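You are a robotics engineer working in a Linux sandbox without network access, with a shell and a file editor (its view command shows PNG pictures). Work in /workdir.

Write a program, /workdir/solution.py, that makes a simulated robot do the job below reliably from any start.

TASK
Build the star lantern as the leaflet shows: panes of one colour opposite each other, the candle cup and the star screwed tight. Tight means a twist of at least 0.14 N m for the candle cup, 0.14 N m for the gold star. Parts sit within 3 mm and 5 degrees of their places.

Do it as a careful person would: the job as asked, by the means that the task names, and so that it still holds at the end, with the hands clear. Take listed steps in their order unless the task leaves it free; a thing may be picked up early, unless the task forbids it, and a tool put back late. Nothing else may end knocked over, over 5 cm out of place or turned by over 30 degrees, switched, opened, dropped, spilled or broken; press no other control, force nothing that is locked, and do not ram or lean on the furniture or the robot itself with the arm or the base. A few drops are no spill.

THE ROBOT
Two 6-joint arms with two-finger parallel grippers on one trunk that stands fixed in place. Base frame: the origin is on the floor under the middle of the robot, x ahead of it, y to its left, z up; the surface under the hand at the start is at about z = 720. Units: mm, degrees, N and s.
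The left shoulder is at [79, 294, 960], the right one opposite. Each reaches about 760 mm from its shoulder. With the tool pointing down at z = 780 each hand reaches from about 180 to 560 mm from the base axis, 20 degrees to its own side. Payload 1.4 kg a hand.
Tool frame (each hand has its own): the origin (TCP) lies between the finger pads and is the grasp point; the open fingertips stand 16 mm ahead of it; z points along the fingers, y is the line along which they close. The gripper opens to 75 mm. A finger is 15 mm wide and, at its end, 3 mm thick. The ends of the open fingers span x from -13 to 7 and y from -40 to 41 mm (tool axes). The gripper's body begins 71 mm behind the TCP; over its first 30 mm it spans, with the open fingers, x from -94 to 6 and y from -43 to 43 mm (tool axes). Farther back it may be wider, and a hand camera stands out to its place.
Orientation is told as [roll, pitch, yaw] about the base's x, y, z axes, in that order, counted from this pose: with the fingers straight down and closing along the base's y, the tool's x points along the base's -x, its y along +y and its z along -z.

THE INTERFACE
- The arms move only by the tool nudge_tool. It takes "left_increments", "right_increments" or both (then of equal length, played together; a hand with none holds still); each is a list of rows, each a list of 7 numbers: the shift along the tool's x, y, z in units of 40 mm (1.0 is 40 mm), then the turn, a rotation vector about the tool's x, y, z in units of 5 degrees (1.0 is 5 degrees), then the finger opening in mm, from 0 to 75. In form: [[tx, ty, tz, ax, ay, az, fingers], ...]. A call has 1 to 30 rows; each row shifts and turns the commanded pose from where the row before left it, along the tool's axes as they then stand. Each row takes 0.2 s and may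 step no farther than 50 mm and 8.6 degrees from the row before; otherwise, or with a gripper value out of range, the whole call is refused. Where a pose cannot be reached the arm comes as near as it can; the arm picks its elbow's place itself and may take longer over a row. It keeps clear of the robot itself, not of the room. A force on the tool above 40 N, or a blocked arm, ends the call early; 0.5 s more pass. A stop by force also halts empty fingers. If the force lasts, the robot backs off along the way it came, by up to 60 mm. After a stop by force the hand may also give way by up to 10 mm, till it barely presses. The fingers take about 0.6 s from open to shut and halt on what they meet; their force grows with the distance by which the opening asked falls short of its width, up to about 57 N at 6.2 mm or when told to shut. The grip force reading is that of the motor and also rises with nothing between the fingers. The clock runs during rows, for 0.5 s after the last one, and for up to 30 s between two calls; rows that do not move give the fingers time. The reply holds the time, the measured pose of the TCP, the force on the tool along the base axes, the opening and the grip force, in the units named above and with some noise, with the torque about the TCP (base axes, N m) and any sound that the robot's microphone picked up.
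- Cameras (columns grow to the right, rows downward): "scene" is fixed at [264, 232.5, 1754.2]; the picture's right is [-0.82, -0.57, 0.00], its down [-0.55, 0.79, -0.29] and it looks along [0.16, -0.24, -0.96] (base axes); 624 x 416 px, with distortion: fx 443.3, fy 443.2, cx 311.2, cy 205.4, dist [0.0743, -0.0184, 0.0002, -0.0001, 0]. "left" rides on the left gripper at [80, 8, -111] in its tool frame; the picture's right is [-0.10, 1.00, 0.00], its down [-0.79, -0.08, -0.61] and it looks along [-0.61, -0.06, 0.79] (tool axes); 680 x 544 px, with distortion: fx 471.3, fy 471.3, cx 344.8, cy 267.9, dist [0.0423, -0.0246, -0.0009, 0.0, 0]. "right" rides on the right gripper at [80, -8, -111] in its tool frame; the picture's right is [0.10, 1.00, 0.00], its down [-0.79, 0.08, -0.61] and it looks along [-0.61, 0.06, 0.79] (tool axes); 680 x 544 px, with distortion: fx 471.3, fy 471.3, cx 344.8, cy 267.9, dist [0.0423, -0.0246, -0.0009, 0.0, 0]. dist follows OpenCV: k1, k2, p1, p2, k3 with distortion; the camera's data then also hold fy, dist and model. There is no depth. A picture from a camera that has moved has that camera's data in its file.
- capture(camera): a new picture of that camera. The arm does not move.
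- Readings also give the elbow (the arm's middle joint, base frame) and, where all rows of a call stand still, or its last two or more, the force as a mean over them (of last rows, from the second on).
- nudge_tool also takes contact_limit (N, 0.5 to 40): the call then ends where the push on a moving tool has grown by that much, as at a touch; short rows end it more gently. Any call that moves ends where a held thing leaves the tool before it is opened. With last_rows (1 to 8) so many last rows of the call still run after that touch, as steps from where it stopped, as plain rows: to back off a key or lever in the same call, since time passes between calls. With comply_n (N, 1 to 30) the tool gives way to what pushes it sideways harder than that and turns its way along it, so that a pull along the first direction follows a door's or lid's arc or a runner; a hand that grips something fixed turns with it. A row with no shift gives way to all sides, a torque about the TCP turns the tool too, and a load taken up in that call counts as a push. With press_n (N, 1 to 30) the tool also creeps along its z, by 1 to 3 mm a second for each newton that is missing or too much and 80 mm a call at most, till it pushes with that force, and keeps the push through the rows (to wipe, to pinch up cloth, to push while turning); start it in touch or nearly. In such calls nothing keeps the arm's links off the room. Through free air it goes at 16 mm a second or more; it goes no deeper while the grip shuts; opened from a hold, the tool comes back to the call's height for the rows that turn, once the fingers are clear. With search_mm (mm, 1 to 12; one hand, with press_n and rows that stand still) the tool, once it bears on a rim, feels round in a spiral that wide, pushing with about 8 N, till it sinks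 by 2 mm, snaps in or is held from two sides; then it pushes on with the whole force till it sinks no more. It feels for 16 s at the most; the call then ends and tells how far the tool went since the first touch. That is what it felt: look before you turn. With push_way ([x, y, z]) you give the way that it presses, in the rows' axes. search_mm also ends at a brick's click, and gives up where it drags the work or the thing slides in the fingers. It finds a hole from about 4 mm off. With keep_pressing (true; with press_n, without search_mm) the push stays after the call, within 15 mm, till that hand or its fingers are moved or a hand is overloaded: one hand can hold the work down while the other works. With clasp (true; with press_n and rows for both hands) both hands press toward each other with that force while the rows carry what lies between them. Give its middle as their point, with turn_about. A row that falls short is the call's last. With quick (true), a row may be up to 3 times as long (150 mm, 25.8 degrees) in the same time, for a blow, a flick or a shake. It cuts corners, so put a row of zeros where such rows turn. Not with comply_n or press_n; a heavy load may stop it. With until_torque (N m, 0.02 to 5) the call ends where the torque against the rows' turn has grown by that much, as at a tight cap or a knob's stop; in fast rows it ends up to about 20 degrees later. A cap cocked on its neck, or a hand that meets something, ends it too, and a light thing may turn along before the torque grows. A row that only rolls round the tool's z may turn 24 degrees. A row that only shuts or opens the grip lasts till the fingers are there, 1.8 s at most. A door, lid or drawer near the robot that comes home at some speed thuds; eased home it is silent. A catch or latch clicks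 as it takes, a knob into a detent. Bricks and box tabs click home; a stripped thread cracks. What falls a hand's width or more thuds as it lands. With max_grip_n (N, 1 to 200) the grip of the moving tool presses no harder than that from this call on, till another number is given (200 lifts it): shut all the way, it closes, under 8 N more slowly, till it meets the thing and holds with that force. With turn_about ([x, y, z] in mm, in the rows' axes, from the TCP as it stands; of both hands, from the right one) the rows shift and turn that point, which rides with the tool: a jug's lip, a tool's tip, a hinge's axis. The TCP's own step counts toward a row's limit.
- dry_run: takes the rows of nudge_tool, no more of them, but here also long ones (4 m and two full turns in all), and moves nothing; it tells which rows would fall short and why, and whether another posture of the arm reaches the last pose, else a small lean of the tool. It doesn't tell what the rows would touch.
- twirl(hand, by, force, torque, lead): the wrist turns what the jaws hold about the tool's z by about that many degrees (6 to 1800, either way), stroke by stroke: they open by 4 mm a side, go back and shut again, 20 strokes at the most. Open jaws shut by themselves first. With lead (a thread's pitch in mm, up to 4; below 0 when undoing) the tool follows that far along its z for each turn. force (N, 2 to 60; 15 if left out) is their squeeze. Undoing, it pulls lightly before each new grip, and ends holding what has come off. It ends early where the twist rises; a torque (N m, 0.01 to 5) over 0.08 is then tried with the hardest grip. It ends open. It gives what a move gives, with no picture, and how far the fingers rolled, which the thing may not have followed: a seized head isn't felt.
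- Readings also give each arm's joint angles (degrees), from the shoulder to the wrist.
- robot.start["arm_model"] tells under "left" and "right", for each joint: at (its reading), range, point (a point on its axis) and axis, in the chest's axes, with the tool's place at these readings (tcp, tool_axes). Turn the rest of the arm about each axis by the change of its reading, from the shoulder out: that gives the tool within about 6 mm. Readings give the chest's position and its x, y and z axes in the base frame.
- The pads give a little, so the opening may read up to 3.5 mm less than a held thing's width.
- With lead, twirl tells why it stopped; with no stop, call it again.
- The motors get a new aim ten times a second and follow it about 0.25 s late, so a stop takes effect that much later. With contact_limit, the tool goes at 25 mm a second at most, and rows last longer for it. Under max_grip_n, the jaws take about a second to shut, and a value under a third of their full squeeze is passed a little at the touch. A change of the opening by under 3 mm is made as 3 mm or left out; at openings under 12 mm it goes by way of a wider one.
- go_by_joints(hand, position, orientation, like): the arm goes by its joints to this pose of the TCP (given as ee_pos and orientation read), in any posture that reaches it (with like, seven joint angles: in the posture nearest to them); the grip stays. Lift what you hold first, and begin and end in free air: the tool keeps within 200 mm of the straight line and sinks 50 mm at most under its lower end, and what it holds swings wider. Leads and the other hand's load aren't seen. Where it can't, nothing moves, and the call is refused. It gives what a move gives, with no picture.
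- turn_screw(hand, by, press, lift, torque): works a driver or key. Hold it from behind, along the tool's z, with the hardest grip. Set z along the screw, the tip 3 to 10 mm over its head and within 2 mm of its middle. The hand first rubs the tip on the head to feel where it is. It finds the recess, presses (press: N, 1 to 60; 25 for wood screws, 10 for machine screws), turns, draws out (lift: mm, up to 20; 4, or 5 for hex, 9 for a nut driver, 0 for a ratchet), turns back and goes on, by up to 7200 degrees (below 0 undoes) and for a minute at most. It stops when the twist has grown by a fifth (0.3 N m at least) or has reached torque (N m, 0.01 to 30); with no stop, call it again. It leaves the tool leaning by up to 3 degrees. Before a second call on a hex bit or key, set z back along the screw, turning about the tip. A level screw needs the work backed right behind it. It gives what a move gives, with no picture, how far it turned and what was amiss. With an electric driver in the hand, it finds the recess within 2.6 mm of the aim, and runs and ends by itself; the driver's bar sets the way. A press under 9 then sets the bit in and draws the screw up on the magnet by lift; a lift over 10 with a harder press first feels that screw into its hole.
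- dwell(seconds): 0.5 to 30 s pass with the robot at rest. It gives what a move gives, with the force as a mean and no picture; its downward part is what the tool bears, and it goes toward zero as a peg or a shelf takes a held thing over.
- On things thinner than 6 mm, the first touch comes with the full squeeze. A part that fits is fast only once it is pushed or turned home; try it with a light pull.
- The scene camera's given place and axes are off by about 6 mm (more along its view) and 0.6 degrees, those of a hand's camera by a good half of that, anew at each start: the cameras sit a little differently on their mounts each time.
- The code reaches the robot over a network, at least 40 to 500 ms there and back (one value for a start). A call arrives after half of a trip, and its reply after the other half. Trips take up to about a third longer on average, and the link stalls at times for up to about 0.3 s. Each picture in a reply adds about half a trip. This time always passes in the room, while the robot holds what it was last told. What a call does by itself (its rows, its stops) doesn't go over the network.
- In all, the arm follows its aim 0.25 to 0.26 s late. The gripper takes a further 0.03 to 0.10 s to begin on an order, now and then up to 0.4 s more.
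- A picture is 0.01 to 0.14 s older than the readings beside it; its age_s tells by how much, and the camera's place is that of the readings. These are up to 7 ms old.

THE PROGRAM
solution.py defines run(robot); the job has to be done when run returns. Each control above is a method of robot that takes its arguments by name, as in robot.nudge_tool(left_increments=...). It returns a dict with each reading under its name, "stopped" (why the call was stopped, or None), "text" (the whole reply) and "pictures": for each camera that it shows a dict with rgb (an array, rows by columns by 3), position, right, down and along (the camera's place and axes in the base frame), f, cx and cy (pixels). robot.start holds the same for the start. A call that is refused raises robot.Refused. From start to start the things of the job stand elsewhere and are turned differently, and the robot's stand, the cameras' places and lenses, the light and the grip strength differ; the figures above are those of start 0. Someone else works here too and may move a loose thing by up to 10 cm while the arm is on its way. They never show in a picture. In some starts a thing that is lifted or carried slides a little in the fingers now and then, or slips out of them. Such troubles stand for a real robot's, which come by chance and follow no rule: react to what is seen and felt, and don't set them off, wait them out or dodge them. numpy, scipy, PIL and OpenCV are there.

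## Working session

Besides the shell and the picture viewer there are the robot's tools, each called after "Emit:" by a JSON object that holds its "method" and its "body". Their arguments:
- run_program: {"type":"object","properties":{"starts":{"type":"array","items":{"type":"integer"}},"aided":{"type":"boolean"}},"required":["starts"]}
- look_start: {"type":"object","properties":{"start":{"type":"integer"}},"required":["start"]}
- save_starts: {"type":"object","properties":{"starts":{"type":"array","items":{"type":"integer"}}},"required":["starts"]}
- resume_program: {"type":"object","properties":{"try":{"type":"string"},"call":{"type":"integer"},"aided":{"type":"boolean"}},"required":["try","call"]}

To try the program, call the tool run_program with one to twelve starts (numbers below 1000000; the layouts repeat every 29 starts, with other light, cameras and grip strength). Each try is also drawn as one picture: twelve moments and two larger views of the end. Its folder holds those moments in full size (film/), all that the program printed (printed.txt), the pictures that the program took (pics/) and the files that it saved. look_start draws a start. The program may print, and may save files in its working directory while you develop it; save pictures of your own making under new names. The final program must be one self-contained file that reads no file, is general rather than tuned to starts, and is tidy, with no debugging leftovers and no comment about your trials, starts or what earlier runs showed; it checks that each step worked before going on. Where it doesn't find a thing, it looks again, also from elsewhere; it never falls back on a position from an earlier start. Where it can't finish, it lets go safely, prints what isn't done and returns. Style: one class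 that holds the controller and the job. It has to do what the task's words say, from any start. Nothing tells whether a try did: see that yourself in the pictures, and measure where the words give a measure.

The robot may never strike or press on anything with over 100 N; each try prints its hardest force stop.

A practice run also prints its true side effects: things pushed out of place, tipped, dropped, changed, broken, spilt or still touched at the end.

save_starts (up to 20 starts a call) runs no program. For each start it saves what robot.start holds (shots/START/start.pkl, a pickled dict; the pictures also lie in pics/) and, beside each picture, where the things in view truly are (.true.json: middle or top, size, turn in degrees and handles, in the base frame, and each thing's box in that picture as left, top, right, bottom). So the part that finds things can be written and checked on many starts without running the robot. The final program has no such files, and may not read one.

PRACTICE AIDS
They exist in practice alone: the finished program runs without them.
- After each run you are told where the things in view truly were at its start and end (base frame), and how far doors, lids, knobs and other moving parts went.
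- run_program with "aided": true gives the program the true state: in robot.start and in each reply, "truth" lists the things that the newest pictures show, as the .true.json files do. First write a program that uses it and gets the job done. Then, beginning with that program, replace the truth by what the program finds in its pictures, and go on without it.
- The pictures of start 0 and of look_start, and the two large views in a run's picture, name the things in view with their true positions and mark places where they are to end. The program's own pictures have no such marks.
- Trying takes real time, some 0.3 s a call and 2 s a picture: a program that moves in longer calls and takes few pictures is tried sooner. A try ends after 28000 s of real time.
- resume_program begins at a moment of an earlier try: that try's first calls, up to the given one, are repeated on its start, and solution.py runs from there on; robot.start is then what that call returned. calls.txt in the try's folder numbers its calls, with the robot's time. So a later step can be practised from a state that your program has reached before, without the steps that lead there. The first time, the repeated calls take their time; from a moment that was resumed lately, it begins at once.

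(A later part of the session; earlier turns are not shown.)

```bash
cd /workdir; cat src/e_choose.py src/e_grip.py
```

```text
    # ---------------------------------------------------------------- choosing grips

    @staticmethod
    def poise(postures):
        """How far postures are from a stretched elbow or a folded wrist. Below a third the joints get unsteady."""
        return np.sin(np.radians(np.minimum(postures[..., 2] + 76.2, 90))) * np.tanh(2.3 * np.cos(np.radians(postures[..., 4])))

    def ease(self, arm, tools, width, rises, bodies, steady=0.2):
        """How well the arm can take some tool poses, come and go with open fingers, and rise with shut ones."""
        stages = [tools @ pose(-back * Z) for back in (20, STAND_OFF, 0)] + [lifted(tools, rise) for rise in rises]
        postures = self.reach(arm, np.array(stages))
        leeway, poise = self.leeway(postures).min(0), np.nan_to_num(self.poise(postures[2:-1]).min(0))
        room = np.where((leeway > 1) & (poise > steady), 8.0, 0)
        caution = [1 if body.shape.cloud is None else 0.5 for body in bodies for _ in body.shape.solids] + [1]
        for number, stage in enumerate(postures):
            fine = room > 1
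            if fine.any():
                gaps = self.gaps(arm, stage[fine], bodies, width + SPARE * (number < 3))
                room[fine] = np.minimum(room[fine], 1 + ((gaps - 1) * caution).min(1))
        merit = np.sqrt(room.clip(0) / 8) + 0.5 * np.sqrt(leeway.clip(0, 20) / 20) + 4 * poise.clip(0, 0.45) - 1.3
        return np.where(room > 1, merit, -np.inf)

    def rate_grips(self, arm, parts, places, rises, wanted=slice(None), turns=None, steady=0.2):
        """For each grip, how well it suits one of some parts in one or more places, and which alike turn it needs."""
        way, bodies = HANDLING[parts[0].kind], self.obstacles(arm, parts * (len(parts) == 1), partner=False)
        turns = way.turns if turns is None else turns
        turned = places[..., None, :, :] @ turns
        scores = np.full((*turned.shape[:-2], len(way.grips)), -np.inf)
        scores[..., wanted] = self.ease(arm, turned[..., None, :, :] @ way.grips[wanted], way.width, rises, bodies, steady)
        scores[turned[..., 2, 2] < -0.9] = -np.inf
        return scores.max(-2), turns[scores.argmax(-2)]

    @staticmethod
    def approaches(part):
        """The ways onto a seat, best first: where the part meets the lantern and where it is let go, in the seat's frame.

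        A pane that cannot be held all the way slides the rest. One that cannot be held upright is set in leaning.
        """
        mouth = pose(HANDLING[part.kind].entry * Z)
        ways = [(mouth, np.eye(4))]
        if part.kind == 'pane':
            ways += [(mouth, pose(height * Z)) for height in (8, 16, 24, 36, 50, 70, 100)]
            ways += [(mouth @ spun(lean, X),) * 2 for lean in (8, -8, 12, 16, -16, 20, 24, 28, 32, 36)]
        return ways

    def ways_to_fit(self, parts, seat, takes):
        """For each arm, how well each grip suits the seat, by the best approach that one of the takes allows."""
        part = parts[0]
        way, first, turns = HANDLING[part.kind], None, np.array(all_round(12)) if part.kind == 'star' else None
        for steady, (mouth, berth) in itertools.product((0.33, 0.2) if part.kind == 'pane' else [0.2], self.approaches(part)):
            depth = mouth[2, 3] - berth[2, 3]
            rises = [*np.arange(0, depth + 1, 40), depth + way.gap, depth + way.hover]
            fits = [self.rate_grips(arm, parts, seat @ berth, rises, turns=turns, steady=steady) for arm in self.arms]
            if any(np.isfinite(take.scores + fits[take.side][0]).any() for take in takes):
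                return mouth, berth, fits
            first = first or (any(np.isfinite(scores).any() for scores, _ in fits) and (mouth, berth, fits))
        if not first:
            raise Setback(f'the seat of the {part.kind} is out of reach')
        return first

    def ways_to_take(self, parts):
        """For each part and arm, how well each grip suits. A part that is in a hand has only the grip nearest to its own."""
        way, takes = HANDLING[parts[0].kind], []
        for side, arm in enumerate(self.arms):
            if arm.held:
                apart = inverse(way.turns[:, None] @ way.grips) - arm.grasp
                apart = np.linalg.norm(apart[..., :3, :3], axis=(2, 3)) + np.linalg.norm(apart[..., :3, 3], axis=2) / 100
                return [Record(side=side, part=arm.held, turns=way.turns[apart.argmin(0)],
                               scores=np.where(apart.min(0) == apart.min(), 2.0, -np.inf))]
        for side, part in itertools.product((0, 1), parts):
            scores, turns = self.rate_grips(self.arms[side], [part], part.pose, [way.lift])
            outer = np.linalg.norm((part.pose - self.base.pose)[:2, 3]) / 250 - 1 if part.kind == 'post' else 0
            takes.append(Record(side=side, part=part, scores=scores + outer, turns=turns))
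        return takes

    def pair_up(self, takes, puts):
        """The best grip that serves both for taking a part and for putting it somewhere."""
        totals = [take.scores + puts[take.side][0] + HANDLING[take.part.kind].merits for take in takes]
        totals = totals + self.unrest * self.random.normal(size=np.shape(totals))
        number, index = np.unravel_index(np.argmax(totals), np.shape(totals))
        take = takes[number]
        return Record(score=totals[number][index], arm=self.arms[take.side], part=take.part, taken=take.turns[index],
                      grip=HANDLING[take.part.kind].grips[index], turn=puts[take.side][1][index])

    def free_places(self, parts, count):
        """Random batches of poses on the board in which one of some parts may be set down well clear of other things."""
        bodies = [Record(shape=shape(solids=[solid for solid in body.shape.solids if solid[:, 2].max() > 0]), pose=body.pose)
                  for body in self.resting_things(parts * (len(parts) == 1))]
        stances = np.array(self.ways_to_rest(parts[0], self.board.pose[:3, 3], 15, safe=True))
        cloud, found = np.concatenate([*parts[0].shape.solids, parts[0].shape.cloud[::4]]), np.zeros((0, 4, 4))
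        for _ in range(3000):
            places = self.random.choice(stances, 40)
            places[:, :2, 3] += self.random.uniform((-205, -380), (100, 380), (40, 2))
            points = cloud @ places[:, :3, :3].transpose(0, 2, 1) + places[:, None, :3, 3]
            x, y, z = np.moveaxis(placed(inverse(self.board.pose), points), -1, 0)
            within = (((x > -209) & (x < 118) | (z > 8)) & (np.abs(y) < 412) & (x < 130)).all(1)
            points[..., 2] = self.board.pose[2, 3] + 4
            found = np.r_[found, places[within & (self.room(points, np.zeros(len(cloud)), bodies).min(1) > 14)]]
            while len(found) >= count:
                yield found[:count]
                found = found[count:]

    def free_sockets(self, parts):
        """The poses in which a post may be stuck into an empty socket of its rack."""
        sockets = [self.board.pose @ socket for socket in POST_RACK] * (parts[0].kind == 'post')
        return [socket @ turn for socket in sockets for turn in all_round(4) if not any(
            np.linalg.norm((post.pose - socket)[:2, 3]) < 20 for post in self.posts if post.pose is not None)]

    def detour(self, parts, takes, fits):
        """Plans to put a part somewhere where it can be gripped anew, in a way that suits its seat."""
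        way, best = HANDLING[parts[0].kind], (-np.inf, None)
        wanted = [np.isfinite([fits[side][0]] + [take.scores for take in takes if take.side == side]).any(0) for side in (0, 1)]

        def rated(places):
            return [self.rate_grips(arm, parts, places, [way.lift], mask) for arm, mask in zip(self.arms, wanted)]

        def better(places, cost):
            puts = rated(places)
            there = np.max([puts[take.side][0] + take.scores + way.merits for take in takes], (0, 2))
            onward = np.max([put[0] + fit[0] + way.merits for put, fit in zip(puts, fits)], (0, 2))
            scores = np.minimum(there, np.where(onward > -np.inf, onward, there - 9)) - cost
            return max(best, (scores.max(), places[scores.argmax()]), key=lambda entry: entry[0])

        if not any(np.isfinite(take.scores).any() for take in takes):
            raise Setback(f'no grip reaches the {parts[0].kind}')
        sockets, batch = self.free_sockets(parts), 6000 // (len(way.turns) * np.sum(wanted)) + 1
        best = better(np.array(sockets), 1) if sockets else best
        for count, places in enumerate(itertools.islice(self.free_places(parts, batch), 80 * bool(way.stances))):
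            best = better(places, 0)
            if best[0] > 3.1 - count / 40:
                break
        if best[0] == -np.inf:
            raise Setback(f'there is no place to grip the {parts[0].kind} anew')
        plan = self.pair_up(takes, rated(best[1]))
        plan.score, plan.place = best[0], best[1] @ plan.turn
        return plan

    def plan(self, parts, seat):
        """Chooses a part, an arm and a grip: for the seat or, failing that, for a place where it can be gripped anew."""
        takes = self.ways_to_take(parts)
        mouth, berth, fits = self.ways_to_fit(parts, seat, takes)
        plan = self.pair_up(takes, fits)
        plan.mouth, plan.berth, plan.place = mouth @ plan.turn, berth @ plan.turn, None
        return plan if plan.score > -np.inf else self.detour(parts, takes, fits)

    def plan_ahead(self, part):
        """Plans to move a part now if it will be hard to get at beside the finished lantern. Gives None otherwise."""
        takes, present = self.ways_to_take([part]), self.things
        future = [Record(shape=SHAPES[kind], pose=self.base.pose @ spun(90 * turn) @ SEATS[kind])
                  for kind, count in (('post', 4), ('pane', 4), ('frame', 1), ('roof', 1)) for turn in range(count)]
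        try:
            self.things = [self.board, self.base, *future]
            later = self.ways_to_take([part])
            fits = self.ways_to_fit([part], self.base.pose @ SEATS[part.kind], later)[2]
            if self.pair_up(later, fits).score > 2.4:
                return None
            self.things = present + future
            return self.detour([part], takes, fits)
        except Setback:
            return None
        finally:
            self.things = present

    # ---------------------------------------------------------------- taking hold

    def measure(self, views, part, loose=()):
        """Finds a part near its guessed pose in each view by itself, then fits it to all of them at once."""
        free, matches, best = [part, *loose], [], (0, part.pose)
        marks = free + [body for body in self.resting_things(free) if body.firm]
        shift, turn = np.sqrt([part.spread.diagonal()[:3].max(), part.spread.diagonal()[3:5].max()])
        for view in views:
            part.pose = part.guess
            distance = np.linalg.norm(view.pose[:3, 3] - placed(part.pose, part.shape.middle * Z))
            radius = 4 + 2.5 * min(shift + turn, 14) * view.focal[0] / distance
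            found = self.match(view, [part], part, self.draws(part, 10), radius, self.known([part])) > 0.5
            best = max(best, (part.score * min(part.marks, 100), part.pose), key=lambda entry: entry[0])
            matches += [self.matched(view, body, own, 1) for body, own in zip(marks, self.outlines(view, marks, self.known(marks)))
                        if len(own[0]) and (found if body is part else view.fair)]
        part.pose = best[1]
        for width in (12, 4):
            self.solve(matches, [*views, *free], width)
        self.fit(views, marks, [*views, *free], self.known(marks), (2, 1.4, 1, 0.8))

    def confirm(self, view, part):
        """Fits a part at rest anew, close to where it was or else a little farther off. Tells whether it is there."""
        before, upright = part.pose, part.pose[2, 2] > 0.9
        doubt = {'post': spread(0.5, (0.5, 0.5, 1.5)), 'pane': spread((1.5, 1, 0.4), (1, 0.4, 1)), 'star': spread(2.5, 3.5)}
        doubt = doubt.get(part.kind if upright or part.kind == 'star' else None, spread((3, 3, 0.4), (0.3, 0.3, 3)))
        for wider in (1, 9):
            part.guess, part.spread = before, wider * doubt
            self.measure([view], part)
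            part.firm = part.score > 0.55 and part.marks > 25
            if part.firm:
                return True
        part.pose = before
        return False

    def aim(self, arm, tool, point, slack, tries=10):
        """Brings the tool to a nearby pose, with a point that rides on it within some slack."""
        goal = self.reach(arm, tool)
        if np.isnan(goal).any():
            raise Setback('out of reach')
        self.anchor(arm)
        if (np.abs(goal - arm.joints) > 1.2).any():
            self.slide(arm, tool)
        return self.trim(arm, goal, point, slack, tries)

    def open_wide(self, arm):
        """Opens an empty hand fully if there is room, which clears its camera's view."""
        if not arm.held and arm.opening < 75 and self.clearance(arm, arm.joints[None], self.obstacles(arm), 75)[0] > 4:
            self.fingers(arm, 75)

    def come_up(self, arm, tool, width):
        """Takes the open hand to where it stands off from a grip."""
        goal = self.reach(arm, tool @ pose(-STAND_OFF * Z))
        if np.isfinite(goal).all() and self.clearance(arm, goal[None], self.obstacles(arm, partner=False), arm.opening)[0] < 10:
            self.fingers(arm, width + SPARE)
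        self.travel(arm, goal)
        self.open_wide(arm)

    def take(self, arm, part, grip):
        """Grips a part, after a look at it from close by, and lifts it."""
        way, expected = HANDLING[part.kind], part.pose
        self.come_up(arm, part.pose @ grip, way.width)
        view = self.look(arm, [part])
        shown = len(self.outlines(view, [part], self.known([part]))[0][0]) > 40
        if shown and not self.confirm(view, part):
            raise Setback(f'the {part.kind} is not where it was')
        if np.abs(difference(part.pose @ grip, expected @ grip)).max() > 9:
            raise Setback(f'the {part.kind} has shifted')
        tool = self.tool(arm) @ arm.mount @ inverse(view.pose) @ part.pose @ grip
        self.fingers(arm, way.width + SPARE)
        self.slide(arm, lifted(tool, 1.5))
        self.aim(arm, tool, tool[:3, 3], np.diag([0.5, 0.8, 0.6, 0.6, 0.5, 0.6]) @ self.in_axes(tool))
        off = difference(np.eye(4), inverse(self.tool(arm)) @ tool)
        if np.abs(off).max() < 5:
            self.fingers(arm, 0, 60)
        part.origin = part.pose
        arm.held, arm.grasp = part, inverse(grip @ moved(np.eye(4), off * (1, 0, 1, 0, 1, 0)))
        if not -4.5 < arm.width - way.width < 3:
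            self.let_go(arm)
            part.firm = False
            raise Setback(f'the grip on the {part.kind} has missed')
        arm.grasp_doubt, arm.stop = spread((1.5, 0.5, 1.5), (0.7, 2, 0.7)), None
        self.slide(arm, lifted(self.tool(arm), way.lift))
        self.see_grasp(arm)

    def check_hold(self, arm):
        """Raises a setback if the hand has lost its part."""
        part, stop, arm.stop = arm.held, arm.stop, None
        if part and (arm.width < HANDLING[part.kind].width - 6 or 'held thing left' in str(stop)):
            arm.held, part.pose, part.firm = None, part.origin, False
            self.fingers(arm, HANDLING[part.kind].width + SPARE)
            raise Setback(f'the {part.kind} has slipped out of the hand')

    def set_down(self, arm, place):
        """Sets the held part down on the board, or sticks it into its rack."""
        part, way = arm.held, HANDLING[arm.held.kind]
        if part.kind == 'post' and place[2, 2] > 0.9:
            self.claim(arm, place[None])
            self.enter(arm, lifted(place, way.entry), None)
        else:
            self.travel(arm, self.reach(arm, lifted(place, way.lift) @ inverse(arm.grasp)))
            self.look(arm)
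            self.see_grasp(arm)
            tool = lifted(place, 5) @ inverse(arm.grasp)
            self.slide(arm, lifted(tool, 1))
            self.aim(arm, tool, tool[:3, 3], np.diag([0.2, 0.2, 0.4, 0.7, 0.7, 0.3]))
        self.slide(arm, lifted(place, -3) @ inverse(arm.grasp), 0.25)
        self.let_go(arm)
        part.pose, arm.soon = place, []
        self.confirm(self.look(arm, [part]), part)

    @staticmethod
    def in_axes(frame):
        return np.kron(np.eye(2), frame[:3, :3].T)

    def see_grasp(self, arm):
        """Finds how the held part sits between the fingers, in the hand's own picture."""
        view, part = self.snap(arm.name), arm.held
        view.pose = self.tool(arm) @ arm.mount
        self.screen(arm, view)
        part.guess, part.spread = part.pose, self.held_spread(arm, 0)
        self.match(view, [part], part, self.draws(part, 12), 20, keep=4)
        if part.score > 0.45 and part.marks > 20:
            arm.grasp = inverse(self.tool(arm)) @ part.pose
        self.carry_along(arm)
        return view

    def held_spread(self, arm, share=1.0):
        """How doubtful the held part's pose is: by its seat in the fingers, and by the arm's errors."""
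        tool, foot = self.tool(arm), arm.held.pose[:3, 3]
        lever = np.eye(6)
        lever[:3, 3:] = np.radians(np.cross(np.eye(3), foot - tool[:3, 3])).T
        lever = lever @ self.in_axes(tool).T
        return lever @ arm.grasp_doubt @ lever.T + share * self.tool_doubt(arm, foot)

    def let_go(self, arm):
        """Opens the fingers and draws them away from the part."""
        part, arm.held, arm.bias = arm.held, None, np.zeros(6)
        self.relax(arm)
        self.fingers(arm, HANDLING[part.kind].width + SPARE)
        self.play(arm, [arm.aimed] * 2)
        self.slide(arm, self.tool(arm) @ pose(-STAND_OFF * Z))
        self.open_wide(arm)
```

```bash
cd /workdir; cat src/f_fit.py src/f_screw.py src/f_steps.py src/z_run.py
```

```text
    # ---------------------------------------------------------------- fitting a part

    def seat_now(self, seat, supports):
        """A seat of the base's frame, shifted and turned by as much as the parts that bear it stand off their own.

        With None for its supports, the seat is a fixed one in the robot's frame.
        """
        seat = seat if supports is None else self.base.pose @ seat
        if not supports:
            return seat
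        due = [square(5, seat[2, 3], *(self.base.pose @ body.seat)[:2, 3]) for body in supports]
        real = np.concatenate([placed(body.pose @ inverse(self.base.pose @ body.seat), top) for body, top in zip(supports, due)])
        due = np.concatenate(due)
        old, new = (points - points.mean(0) for points in (due, real))
        turn = np.degrees(np.arctan2(np.cross(old, new)[:, 2].sum(), (old * new).sum()))
        return pose(real.mean(0)) @ spun(turn) @ pose(-due.mean(0)) @ seat

    def loosen(self, supports):
        """Allows for the play of the base in its brackets, and of some parts on their seats."""
        supports = supports or []
        self.base.guess, self.base.spread = self.base.pose, spread((0.6, 0.6, 0.03), (0.03, 0.03, 0.5))
        for body in supports:
            body.guess = self.base.pose @ body.seat
            body.spread = spread(0.3, (0.5, 0.5, 1)) if body.kind == 'post' else spread((0.8, 0.8, 0.3), (0.2, 0.2, 0.8))
        return [self.base, *supports]

    def observe(self, arm, supports, before=None):
        """Measures the held part, and what it is to be fitted to, with both hands' cameras.

        With before, an earlier measurement (pose on the tool as read, doubt) is taken in. Gives the other hand's view.
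        """
        part, views = arm.held, [self.look(self.other(arm)), self.look(arm)]
        part.guess, part.spread = part.pose, self.held_spread(arm)
        if before:
            part.guess, part.spread = self.forward(arm, arm.joints) @ before[0], 3 * before[1] + spread(0.25, 0.1)
        expected = part.pose
        self.measure(views, part, self.loosen(supports))
        if part.score < 0.5:
            part.guess, part.spread = expected, 16 * self.held_spread(arm)
            self.measure(views, part, self.loosen(supports))
        if part.score < 0.45 or part.marks < 25:
            part.pose = expected
            raise Setback(f'the {part.kind} is not seen in the hand')
        if sum(body.hits - 0.25 * body.marks for body in self.loosen(supports)) < -15:
            raise Setback('the lantern is not as it was')
        arm.grasp = inverse(self.tool(arm)) @ part.pose
        return views[0]

    def line_up(self, arm, mouth, enough):
        """Holds the part above where it meets the lantern, so that the shoulder alone will swing it in.

        A pane has to pass between the posts' tenons on the way. Tells whether the part was there already.
        """
        part = arm.held
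        goal = self.reach(arm, mouth @ inverse(arm.grasp))
        if np.isnan(goal).any():
            raise Setback(f'the seat of the {part.kind} is out of reach with this grip')
        swing = self.jacobian(arm, goal, mouth[:3, 3])[:, 1]
        above = self.tool(arm, goal + HANDLING[part.kind].gap / swing[2] * np.eye(6)[1])
        if part.kind == 'pane':
            above = moved(above, -10 * (swing[:3] @ mouth[:3, 0]) / swing[2] * mouth[:3, 0])
        along_swing = np.eye(6)
        along_swing[:2, 2] = -swing[:2] / swing[2]
        weights = self.tolerance(part) @ along_swing
        if np.linalg.norm(weights @ difference(above @ arm.grasp, part.pose)) < enough:
            return True
        self.aim(arm, above, (above @ arm.grasp)[:3, 3], weights, 8)
        return False

    def bring(self, arm, mouth, supports):
        """Carries the held part over where it meets the lantern and lines it up, as seen from two sides.

        Gives its last measurement, or None if it could not be lined up.
        """
        part, before, views = arm.held, None, []
        self.travel(arm, self.reach(arm, lifted(self.seat_now(mouth, supports), HANDLING[part.kind].hover) @ inverse(arm.grasp)))
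        view = self.look(arm)
        part.guess, part.spread = part.pose, self.held_spread(arm)
        self.measure([view], part, self.loosen(supports))
        part.pose, part.spread = part.guess, 3 * part.doubt
        for last in (False, True):
            self.watch(self.other(arm), part.pose[:3, 3] + 10 * Z, [part], avoid=views)
            for attempt in range(7):
                view = self.observe(arm, supports, before)
                last = last or self.vagueness(part) < 0.5
                ready = self.line_up(arm, self.seat_now(mouth, supports), (1.4 if last else 3) + 0.3 * attempt)
                if ready:
                    break
            before, views, part.spread = (inverse(self.forward(arm, arm.joints)) @ part.pose, part.doubt), [view], 3 * part.doubt
            if last:
                return before if ready else None

    def wiggles(self, arm, size):
        """Turns of single joints, to and fro, that shift the held part's foot sideways by about some millimetres."""
        part, band, turns = arm.held, self.band(arm, arm.joints), []
        effects = self.jacobian(arm, arm.joints, part.pose[:3, 3]) * np.array([1, 1, 1, 0.3, 0.3, 1.5])[:, None]
        across = unit(np.cross(Z, part.pose[:3, 0]))
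        for direction in [across] if part.kind == 'pane' else [across, part.pose[:3, 0]]:
            gains = np.abs(direction @ effects[:3])
            joint = (gains / (np.linalg.norm(effects, axis=0) + 0.3) * (1, 0, 0, 1, 1, 1)).argmax()
            turn = (band[joint] + min(size / gains[joint], 2.5)) * np.eye(6)[joint]
            turns += [share * turn for share in (0.6, 0.8, 1, 1, -0.5, -0.7, -0.85, -1, -1, 0.6, 0)]
        return turns

    def swing_in(self, arm, level, sink):
        """Lowers the held part with the shoulder alone, wiggling it if it is held up. Tells whether it has sunk that far."""
        part, shoulder = arm.held, np.eye(6)[1]
        rate = -self.jacobian(arm, arm.joints, part.pose[:3, 3])[2, 1]
        start, band = self.resting(arm, arm.joints), self.band(arm, arm.joints)[1]
        turn, depth = 0.8 * band, part.pose[2, 3] - level
        for beyond, size in ((6, 0), (10, 2.5), (14, 4.5)):
            turns = np.linspace(turn, band + (depth + beyond) / rate, 3 if size else 4 + int(depth / 3))
            aims = [start + turn * shoulder for turn in turns]
            self.play(arm, aims + ([aims[-1] + wiggle for wiggle in self.wiggles(arm, size)] if size else []))
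            self.check_hold(arm)
            turn = turns[-1]
            if part.pose[2, 3] < level - sink:
                return True
        return False

    def press(self, arm, force, point, steps=4):
        """Leans the joints' aims so that a point on the tool bears on what it touches with a force."""
        lean, band = self.lean(arm, arm.joints, force, point), self.band(arm, arm.joints)
        goal = self.resting(arm, arm.joints) + lean + np.clip(lean, -band, band)
        return self.play(arm, np.linspace(arm.aimed, goal, steps + 1)[1:])

    def enter(self, arm, mouth, supports):
        """Gets the held part's foot into its hole or grooves, or over its pegs.

        A part that goes in deep tells by the readings; with a leaning pane or a thread it takes a look.
        """
        part, leans = arm.held, mouth[2, 2] < 0.999
        shallow = leans or part.kind in THREADED
        for _ in range(6):
            before = self.bring(arm, mouth, supports)
            if before:
                if self.swing_in(arm, self.seat_now(mouth, supports)[2, 3], 3 if leans else 4.5 if shallow else 6) and not shallow:
                    return
                try:
                    self.observe(arm, supports, (before[0], before[1] + spread(0.8, 0.4)))
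                    off = (part.pose - self.seat_now(mouth, supports))[:3, 3]
                    if off[2] < -(0.9 if leans else 2.2) and np.abs(off[:2]).max() < (8 if leans and off[2] < -3 else 3):
                        return
                except Setback:
                    pass
                self.relax(arm)
            self.slide(arm, lifted(self.tool(arm), HANDLING[part.kind].hover + self.seat_now(mouth, supports)[2, 3] - part.pose[2, 3]))
        raise Setback(f'the {part.kind} does not go in')

    def tip_up(self, arm):
        """Opens the fingers round a pane that leans in the mouths of its grooves, and eases it upright with one of them."""
        pane, tool, arm.held, arm.bias = arm.held, lifted(self.tool(arm), -3), None, np.zeros(6)
        self.relax(arm)
        foot, outward = pane.pose[:3, 3], -unit(pane.pose[:3, 2] * (1, 1, 0))
        lean, side = np.arccos(pane.pose[2, 2]), -np.sign(tool[:3, 1] @ outward)
        wrist = (tool @ inverse(FLANGE))[:3, 3]
        tools = np.array([pose(wrist) @ spun(yaw) @ pose(-wrist) @ tool for yaw in np.arange(-40, 40, 0.25)])
        for opening, share in ((14, 0.9), (22, 0.7), (32, 0.45), (44, 0.2), (44, 0)):
            tips = (tools @ np.array([(x, side * opening / 2, 14, 1) for x in (8.5, -3)]).T)[:, :3].transpose(0, 2, 1) - foot
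            misses = np.abs((tips @ outward + tips[..., 2] * np.tan(share * lean)).max(1) + 1.5)
            arm.opening = opening
            self.slide(arm, tools[misses.argmin()], 0.3)
        self.play(arm, [arm.aimed] * 3)
        self.slide(arm, lifted(self.tool(arm), 20))

    def claim(self, arm, places):
        """Keeps the other arm out of the room that this one needs to take its part to some places and let go."""
        tools = places @ inverse(arm.grasp)
        soon = self.reach(arm, np.r_[tools, tools @ pose(-STAND_OFF * Z)])
        arm.soon = soon[self.leeway(soon) > 0]

    def fit_in(self, arm, seat, plan, supports):
        """Puts the held part on its seat and lets go."""
        part = arm.held
        self.claim(arm, self.base.pose @ seat @ np.array([plan.mouth, plan.berth]))
        self.enter(arm, seat @ plan.mouth, supports)
        if plan.berth[2, 2] < 0.999:
            self.tip_up(arm)
        else:
            self.slide(arm, self.seat_now(seat @ plan.berth, supports) @ inverse(arm.grasp))
            if plan.berth[2, 3] == 0:
                self.press(arm, -4 * Z, part.pose[:3, 3])
            self.let_go(arm)
        arm.soon = []
        self.check_seat(part, seat @ plan.turn, supports)

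    def sits(self, part, seat, supports, arms):
        """Whether a part is seen in its place, within the play of its seat."""
        part.pose = part.guess = lifted(self.seat_now(seat, supports), 4 * (part.kind in THREADED and part.seat is None))
        part.spread = spread((1, 1, 2), (0.7, 0.7, 15 if part.kind == 'star' else 3))
        self.measure([self.look(arm, [part]) for arm in arms], part, self.loosen(supports))
        off = np.abs(difference(part.pose, part.guess))
        return part.score > 0.45 and part.marks > 20 and off[:3].max() < 2.5 and off[3:5 + (part.kind == 'post')].max() < 4

    def check_seat(self, part, seat, supports):
        """Looks whether a part that has been let go sits in its place. If so, it belongs to the lantern from now on."""
        part.shape = SHAPES.get('seated ' + part.kind, part.shape)
        for arm in [None, *self.arms]:
            if arm:
                part.pose, part.spread = part.guess, spread(2, 2)
                self.watch(arm, placed(part.pose, 1.5 * part.shape.middle * Z), [part], (215, 270, 330))
            if self.sits(part, seat, supports, [arm] if arm else self.arms):
                part.seat, part.carrier, part.firm = seat, self.base, True
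                self.base.riders.append(part)
                return
        part.shape, part.firm = SHAPES[part.kind], False
        raise Setback(f'the {part.kind} is not on its seat')

    # ---------------------------------------------------------------- screwing

    def way_to_turn(self, part):
        """The arm, the grip and the headings that give the longest stroke round a part."""
        yaws, ways = np.arange(180, -180, -10), []
        for arm, (number, (height, tilt)) in itertools.product(self.arms, enumerate(THREADED[part.kind].grips)):
            tools = np.array([held_at(part.pose[:3, 3] + height * Z, yaw, tilt) for yaw in yaws])
            scores = self.ease(arm, tools, HANDLING[part.kind].width, [-4], self.obstacles(arm, [part], partner=False))
            for count in range(3, 12):
                runs = sliding_window_view(scores, count).min(1)
                ways.append((runs.max() + 0.25 * count - 0.1 * number, arm, held_at(height * Z, 0, tilt),
                             yaws[runs.argmax()], yaws[runs.argmax() + count - 1]))
        score, *way = max(ways, key=lambda entry: entry[0])
        if score == -np.inf:
            raise Setback(f'no arm can turn the {part.kind}')
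        return way

    def gap_under(self, part, supports):
        """Measures how far a threaded part still stands above its seat."""
        views = [self.look(arm, [part]) for arm in self.arms]
        part.guess, part.spread = part.pose, spread((0.6, 0.6, 1), (0.5, 0.5, 25 if part.kind == 'star' else 0.1))
        self.measure(views, part, self.loosen(supports))
        if part.score < 0.4:
            raise Setback(f'the {part.kind} is not seen on its stud')
        return part.pose[2, 3] - self.seat_now(part.seat, supports)[2, 3]

    def arc(self, arm, part, grip, start, end):
        """The joint path on which a grip goes round a part from one heading to another."""
        postures = self.reach(arm, np.array([pose(part.pose[:3, 3]) @ spun(yaw) @ grip for yaw in np.linspace(start, end, 24)]))
        return np.r_[[arm.joints], postures[1:][np.isfinite(postures[1:]).all(1)]]

    def stroke(self, arm, part, grip, headings, limits):
        """Grips a part and turns it from heading to heading, until the twist twice passes its limit. Gives the twists."""
        tool, twists = pose(part.pose[:3, 3]) @ spun(headings[0]) @ grip, []
        self.aim(arm, tool, tool[:3, 3], np.diag([0.5, 0.7, 0.5, 0.5, 0.5, 0.5]) @ self.in_axes(tool), 5)
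        self.fingers(arm, 0, TURNING_SQUEEZE)
        heading, over = headings[0], 0
        for goal, limit in zip(headings[1:], limits):
            goal = heading - 4 if over else goal
            self.follow(arm, self.arc(arm, part, grip, heading, goal), 0.7, False,
                        (-THREADED[part.kind].push * Z, part.pose[:3, 3]))
            heading = goal
            twists.append(self.reply[arm.name + '_wrist_torque'][2])
            self.note('chunk', heading, twists[-1], limit, difference(self.tool(arm), pose(part.pose[:3, 3]) @ spun(goal) @ grip), self.reply[arm.name + '_wrist_force'])
            over = over + 1 if twists[-1] > limit else 0
            if over == 2:
                break
        self.relax(arm)
        self.fingers(arm, HANDLING[part.kind].width + SPARE)
        self.play(arm, [arm.aimed] * 2)
        part.pose = part.pose @ spun(heading - headings[0])
        self.follow(arm, self.arc(arm, part, grip, heading, headings[0]), learn=False)
        return np.array(twists), over == 2

    def screw(self, part, supports):
        """Turns a part down its thread. Near the end it goes in short steps, until it resists with well over the twist asked.

        The first stroke tells what the arm's own friction adds to the twist that is read.
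        """
        arm, grip, first, last = self.way_to_turn(part)
        width, steps = HANDLING[part.kind].width, np.linspace(first, last, (first - last) // 13 + 2)
        arm.soon = self.arc(arm, part, grip, first, last)[1::7]
        self.come_up(arm, pose(part.pose[:3, 3]) @ spun(first) @ grip, width)
        self.watch(self.other(arm), part.pose[:3, 3], [part])
        gap = self.gap_under(part, supports)
        self.fingers(arm, width + SPARE)
        limits = self.stroke(arm, part, grip, steps, np.inf + steps)[0] + TIGHT
        for number, turned in enumerate(range(first - last, 2500, first - last)):
            gap = self.gap_under(part, supports) if gap < 2.4 or number % 3 == 0 else gap - 1.25 * (first - last) / 360
            self.note('gap', turned, gap)
            near = gap < 1.4 or turned + first - last > 1000
            if self.stroke(arm, part, grip, steps if near else (first, last), limits if near else [np.inf])[1] and gap < 1.2:
                self.slide(arm, self.tool(arm) @ pose(-STAND_OFF * Z))
                arm.soon = []
                return
        raise Setback(f'the {part.kind} does not get tight')

    def note(self, *words):
        pass

    # ---------------------------------------------------------------- the job

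    def make_sure(self, parts):
        """Gives the part that is in a hand, or else those of some parts that are still spare, each of them found."""
        spare = [arm.held for arm in self.arms if arm.held] or [part for part in parts if part.seat is None]
        for part in spare:
            if part.pose is None or not (part.firm or self.inspect(part)):
                self.locate(part)
        return spare

    def fetch(self, plan):
        """Gets the part of a plan into the hand, and sets it down again if the plan is a detour."""
        arm, part = plan.arm, plan.part
        part.pose = part.pose @ plan.taken
        if arm.held:
            arm.grasp = arm.grasp @ plan.taken
        else:
            self.take(arm, part, plan.grip)
        if plan.place is not None:
            self.set_down(arm, plan.place)

    def install(self, parts, seat, supports=()):
        """Puts one of some parts on a seat, by way of the board if it has to be gripped anew."""
        for _ in range(4):
            plan = self.plan(self.make_sure(parts), self.base.pose @ seat)
            self.fetch(plan)
            if plan.place is None:
                return self.fit_in(plan.arm, seat, plan, supports)
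        raise Setback(f'no grip on the {parts[0].kind} suits its seat')

    def lay_ready(self, part):
        plan = self.plan_ahead(self.make_sure([part])[0])
        if plan:
            self.fetch(plan)
        for arm in self.arms:
            if arm.held:
                self.set_down(arm, part.origin)

    def put_pane(self, colour, turn):
        seat = spun(turn) @ SEATS['pane']
        posts = [post for post in self.posts if np.linalg.norm((post.seat - seat)[:2, 3]) < 60]
        self.install([pane for pane in self.panes if pane.colour == colour], seat, posts)

    def steps(self):
        """The steps of the leaflet, each with its name."""
        posts = (('far right', 0), ('far left', 90), ('near right', -90), ('near left', 180))
        panes = (('far', 'red', -90), ('near', 'red', 90), ('left', 'green', 0), ('right', 'green', 180))
        return [
            ('finding the parts', self.survey),
            ('the candle cup', lambda: self.install([self.cup], SEATS['cup'])),
            ('screwing the cup tight', lambda: self.screw(self.cup, [])),
            ('the candle', lambda: self.install([self.candle], SEATS['candle'])),
            ('laying the gold star ready', lambda: self.lay_ready(self.star)),
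            *[(f'the {name} post', lambda turn=turn: self.install(self.posts, spun(turn) @ SEATS['post']))
              for name, turn in posts],
            *[(f'the {name} {colour} pane', partial(self.put_pane, colour, turn)) for name, colour, turn in panes],
            ('the top frame', lambda: self.install([self.frame], SEATS['frame'], self.posts)),
            ('the roof', lambda: self.install([self.roof], SEATS['roof'], [self.frame])),
            ('the gold star', lambda: self.install([self.star], SEATS['star'], [self.roof])),
            ('screwing the star tight', lambda: self.screw(self.star, [self.roof])),
        ]

    def attempt(self, action):
        """Runs an action. Tells whether it went without a setback."""
        try:
            action()
            return True
        except (Setback, self.robot.Refused) as setback:
            self.report(f'Setback: {setback}')
            return False
        finally:
            for arm in self.arms:
                arm.soon = []

    @staticmethod
    def report(words):
        print(words)

    def go_home(self):
        """Takes both arms out of the way, the one that is farther from the lantern first."""
        for arm in sorted(self.arms, key=lambda arm: -np.linalg.norm((self.tool(arm) - self.base.pose)[:2, 3])):
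            if np.abs(arm.joints - arm.home).max() > 3:
                self.travel(arm, arm.home)

    def persist(self, step):
        """Repeats a step after each setback, with choices that vary more and more. Tells whether it got done."""
        for number in range(8):
            self.unrest = 0.15 * number
            if self.attempt(step):
                self.attempt(self.go_home)
                return True
        return False

    def give_up(self, undone):
        """Puts back what the hands hold, takes them away and says what is left to do."""
        for arm in self.arms:
            if arm.held and not self.attempt(lambda: self.set_down(arm, arm.held.origin)) and arm.held:
                self.attempt(lambda: self.let_go(arm))
        if self.board:
            self.attempt(self.go_home)
        self.report('Not done: ' + ', '.join(undone) + '.')

    def build(self):
        steps = self.steps()
        for number, (_, step) in enumerate(steps):
            if not self.persist(step):
                return self.give_up([name for name, _ in steps[number:]])
        self.report('The lantern is built.')


def run(robot):
    LanternBuilder(robot).build()
```

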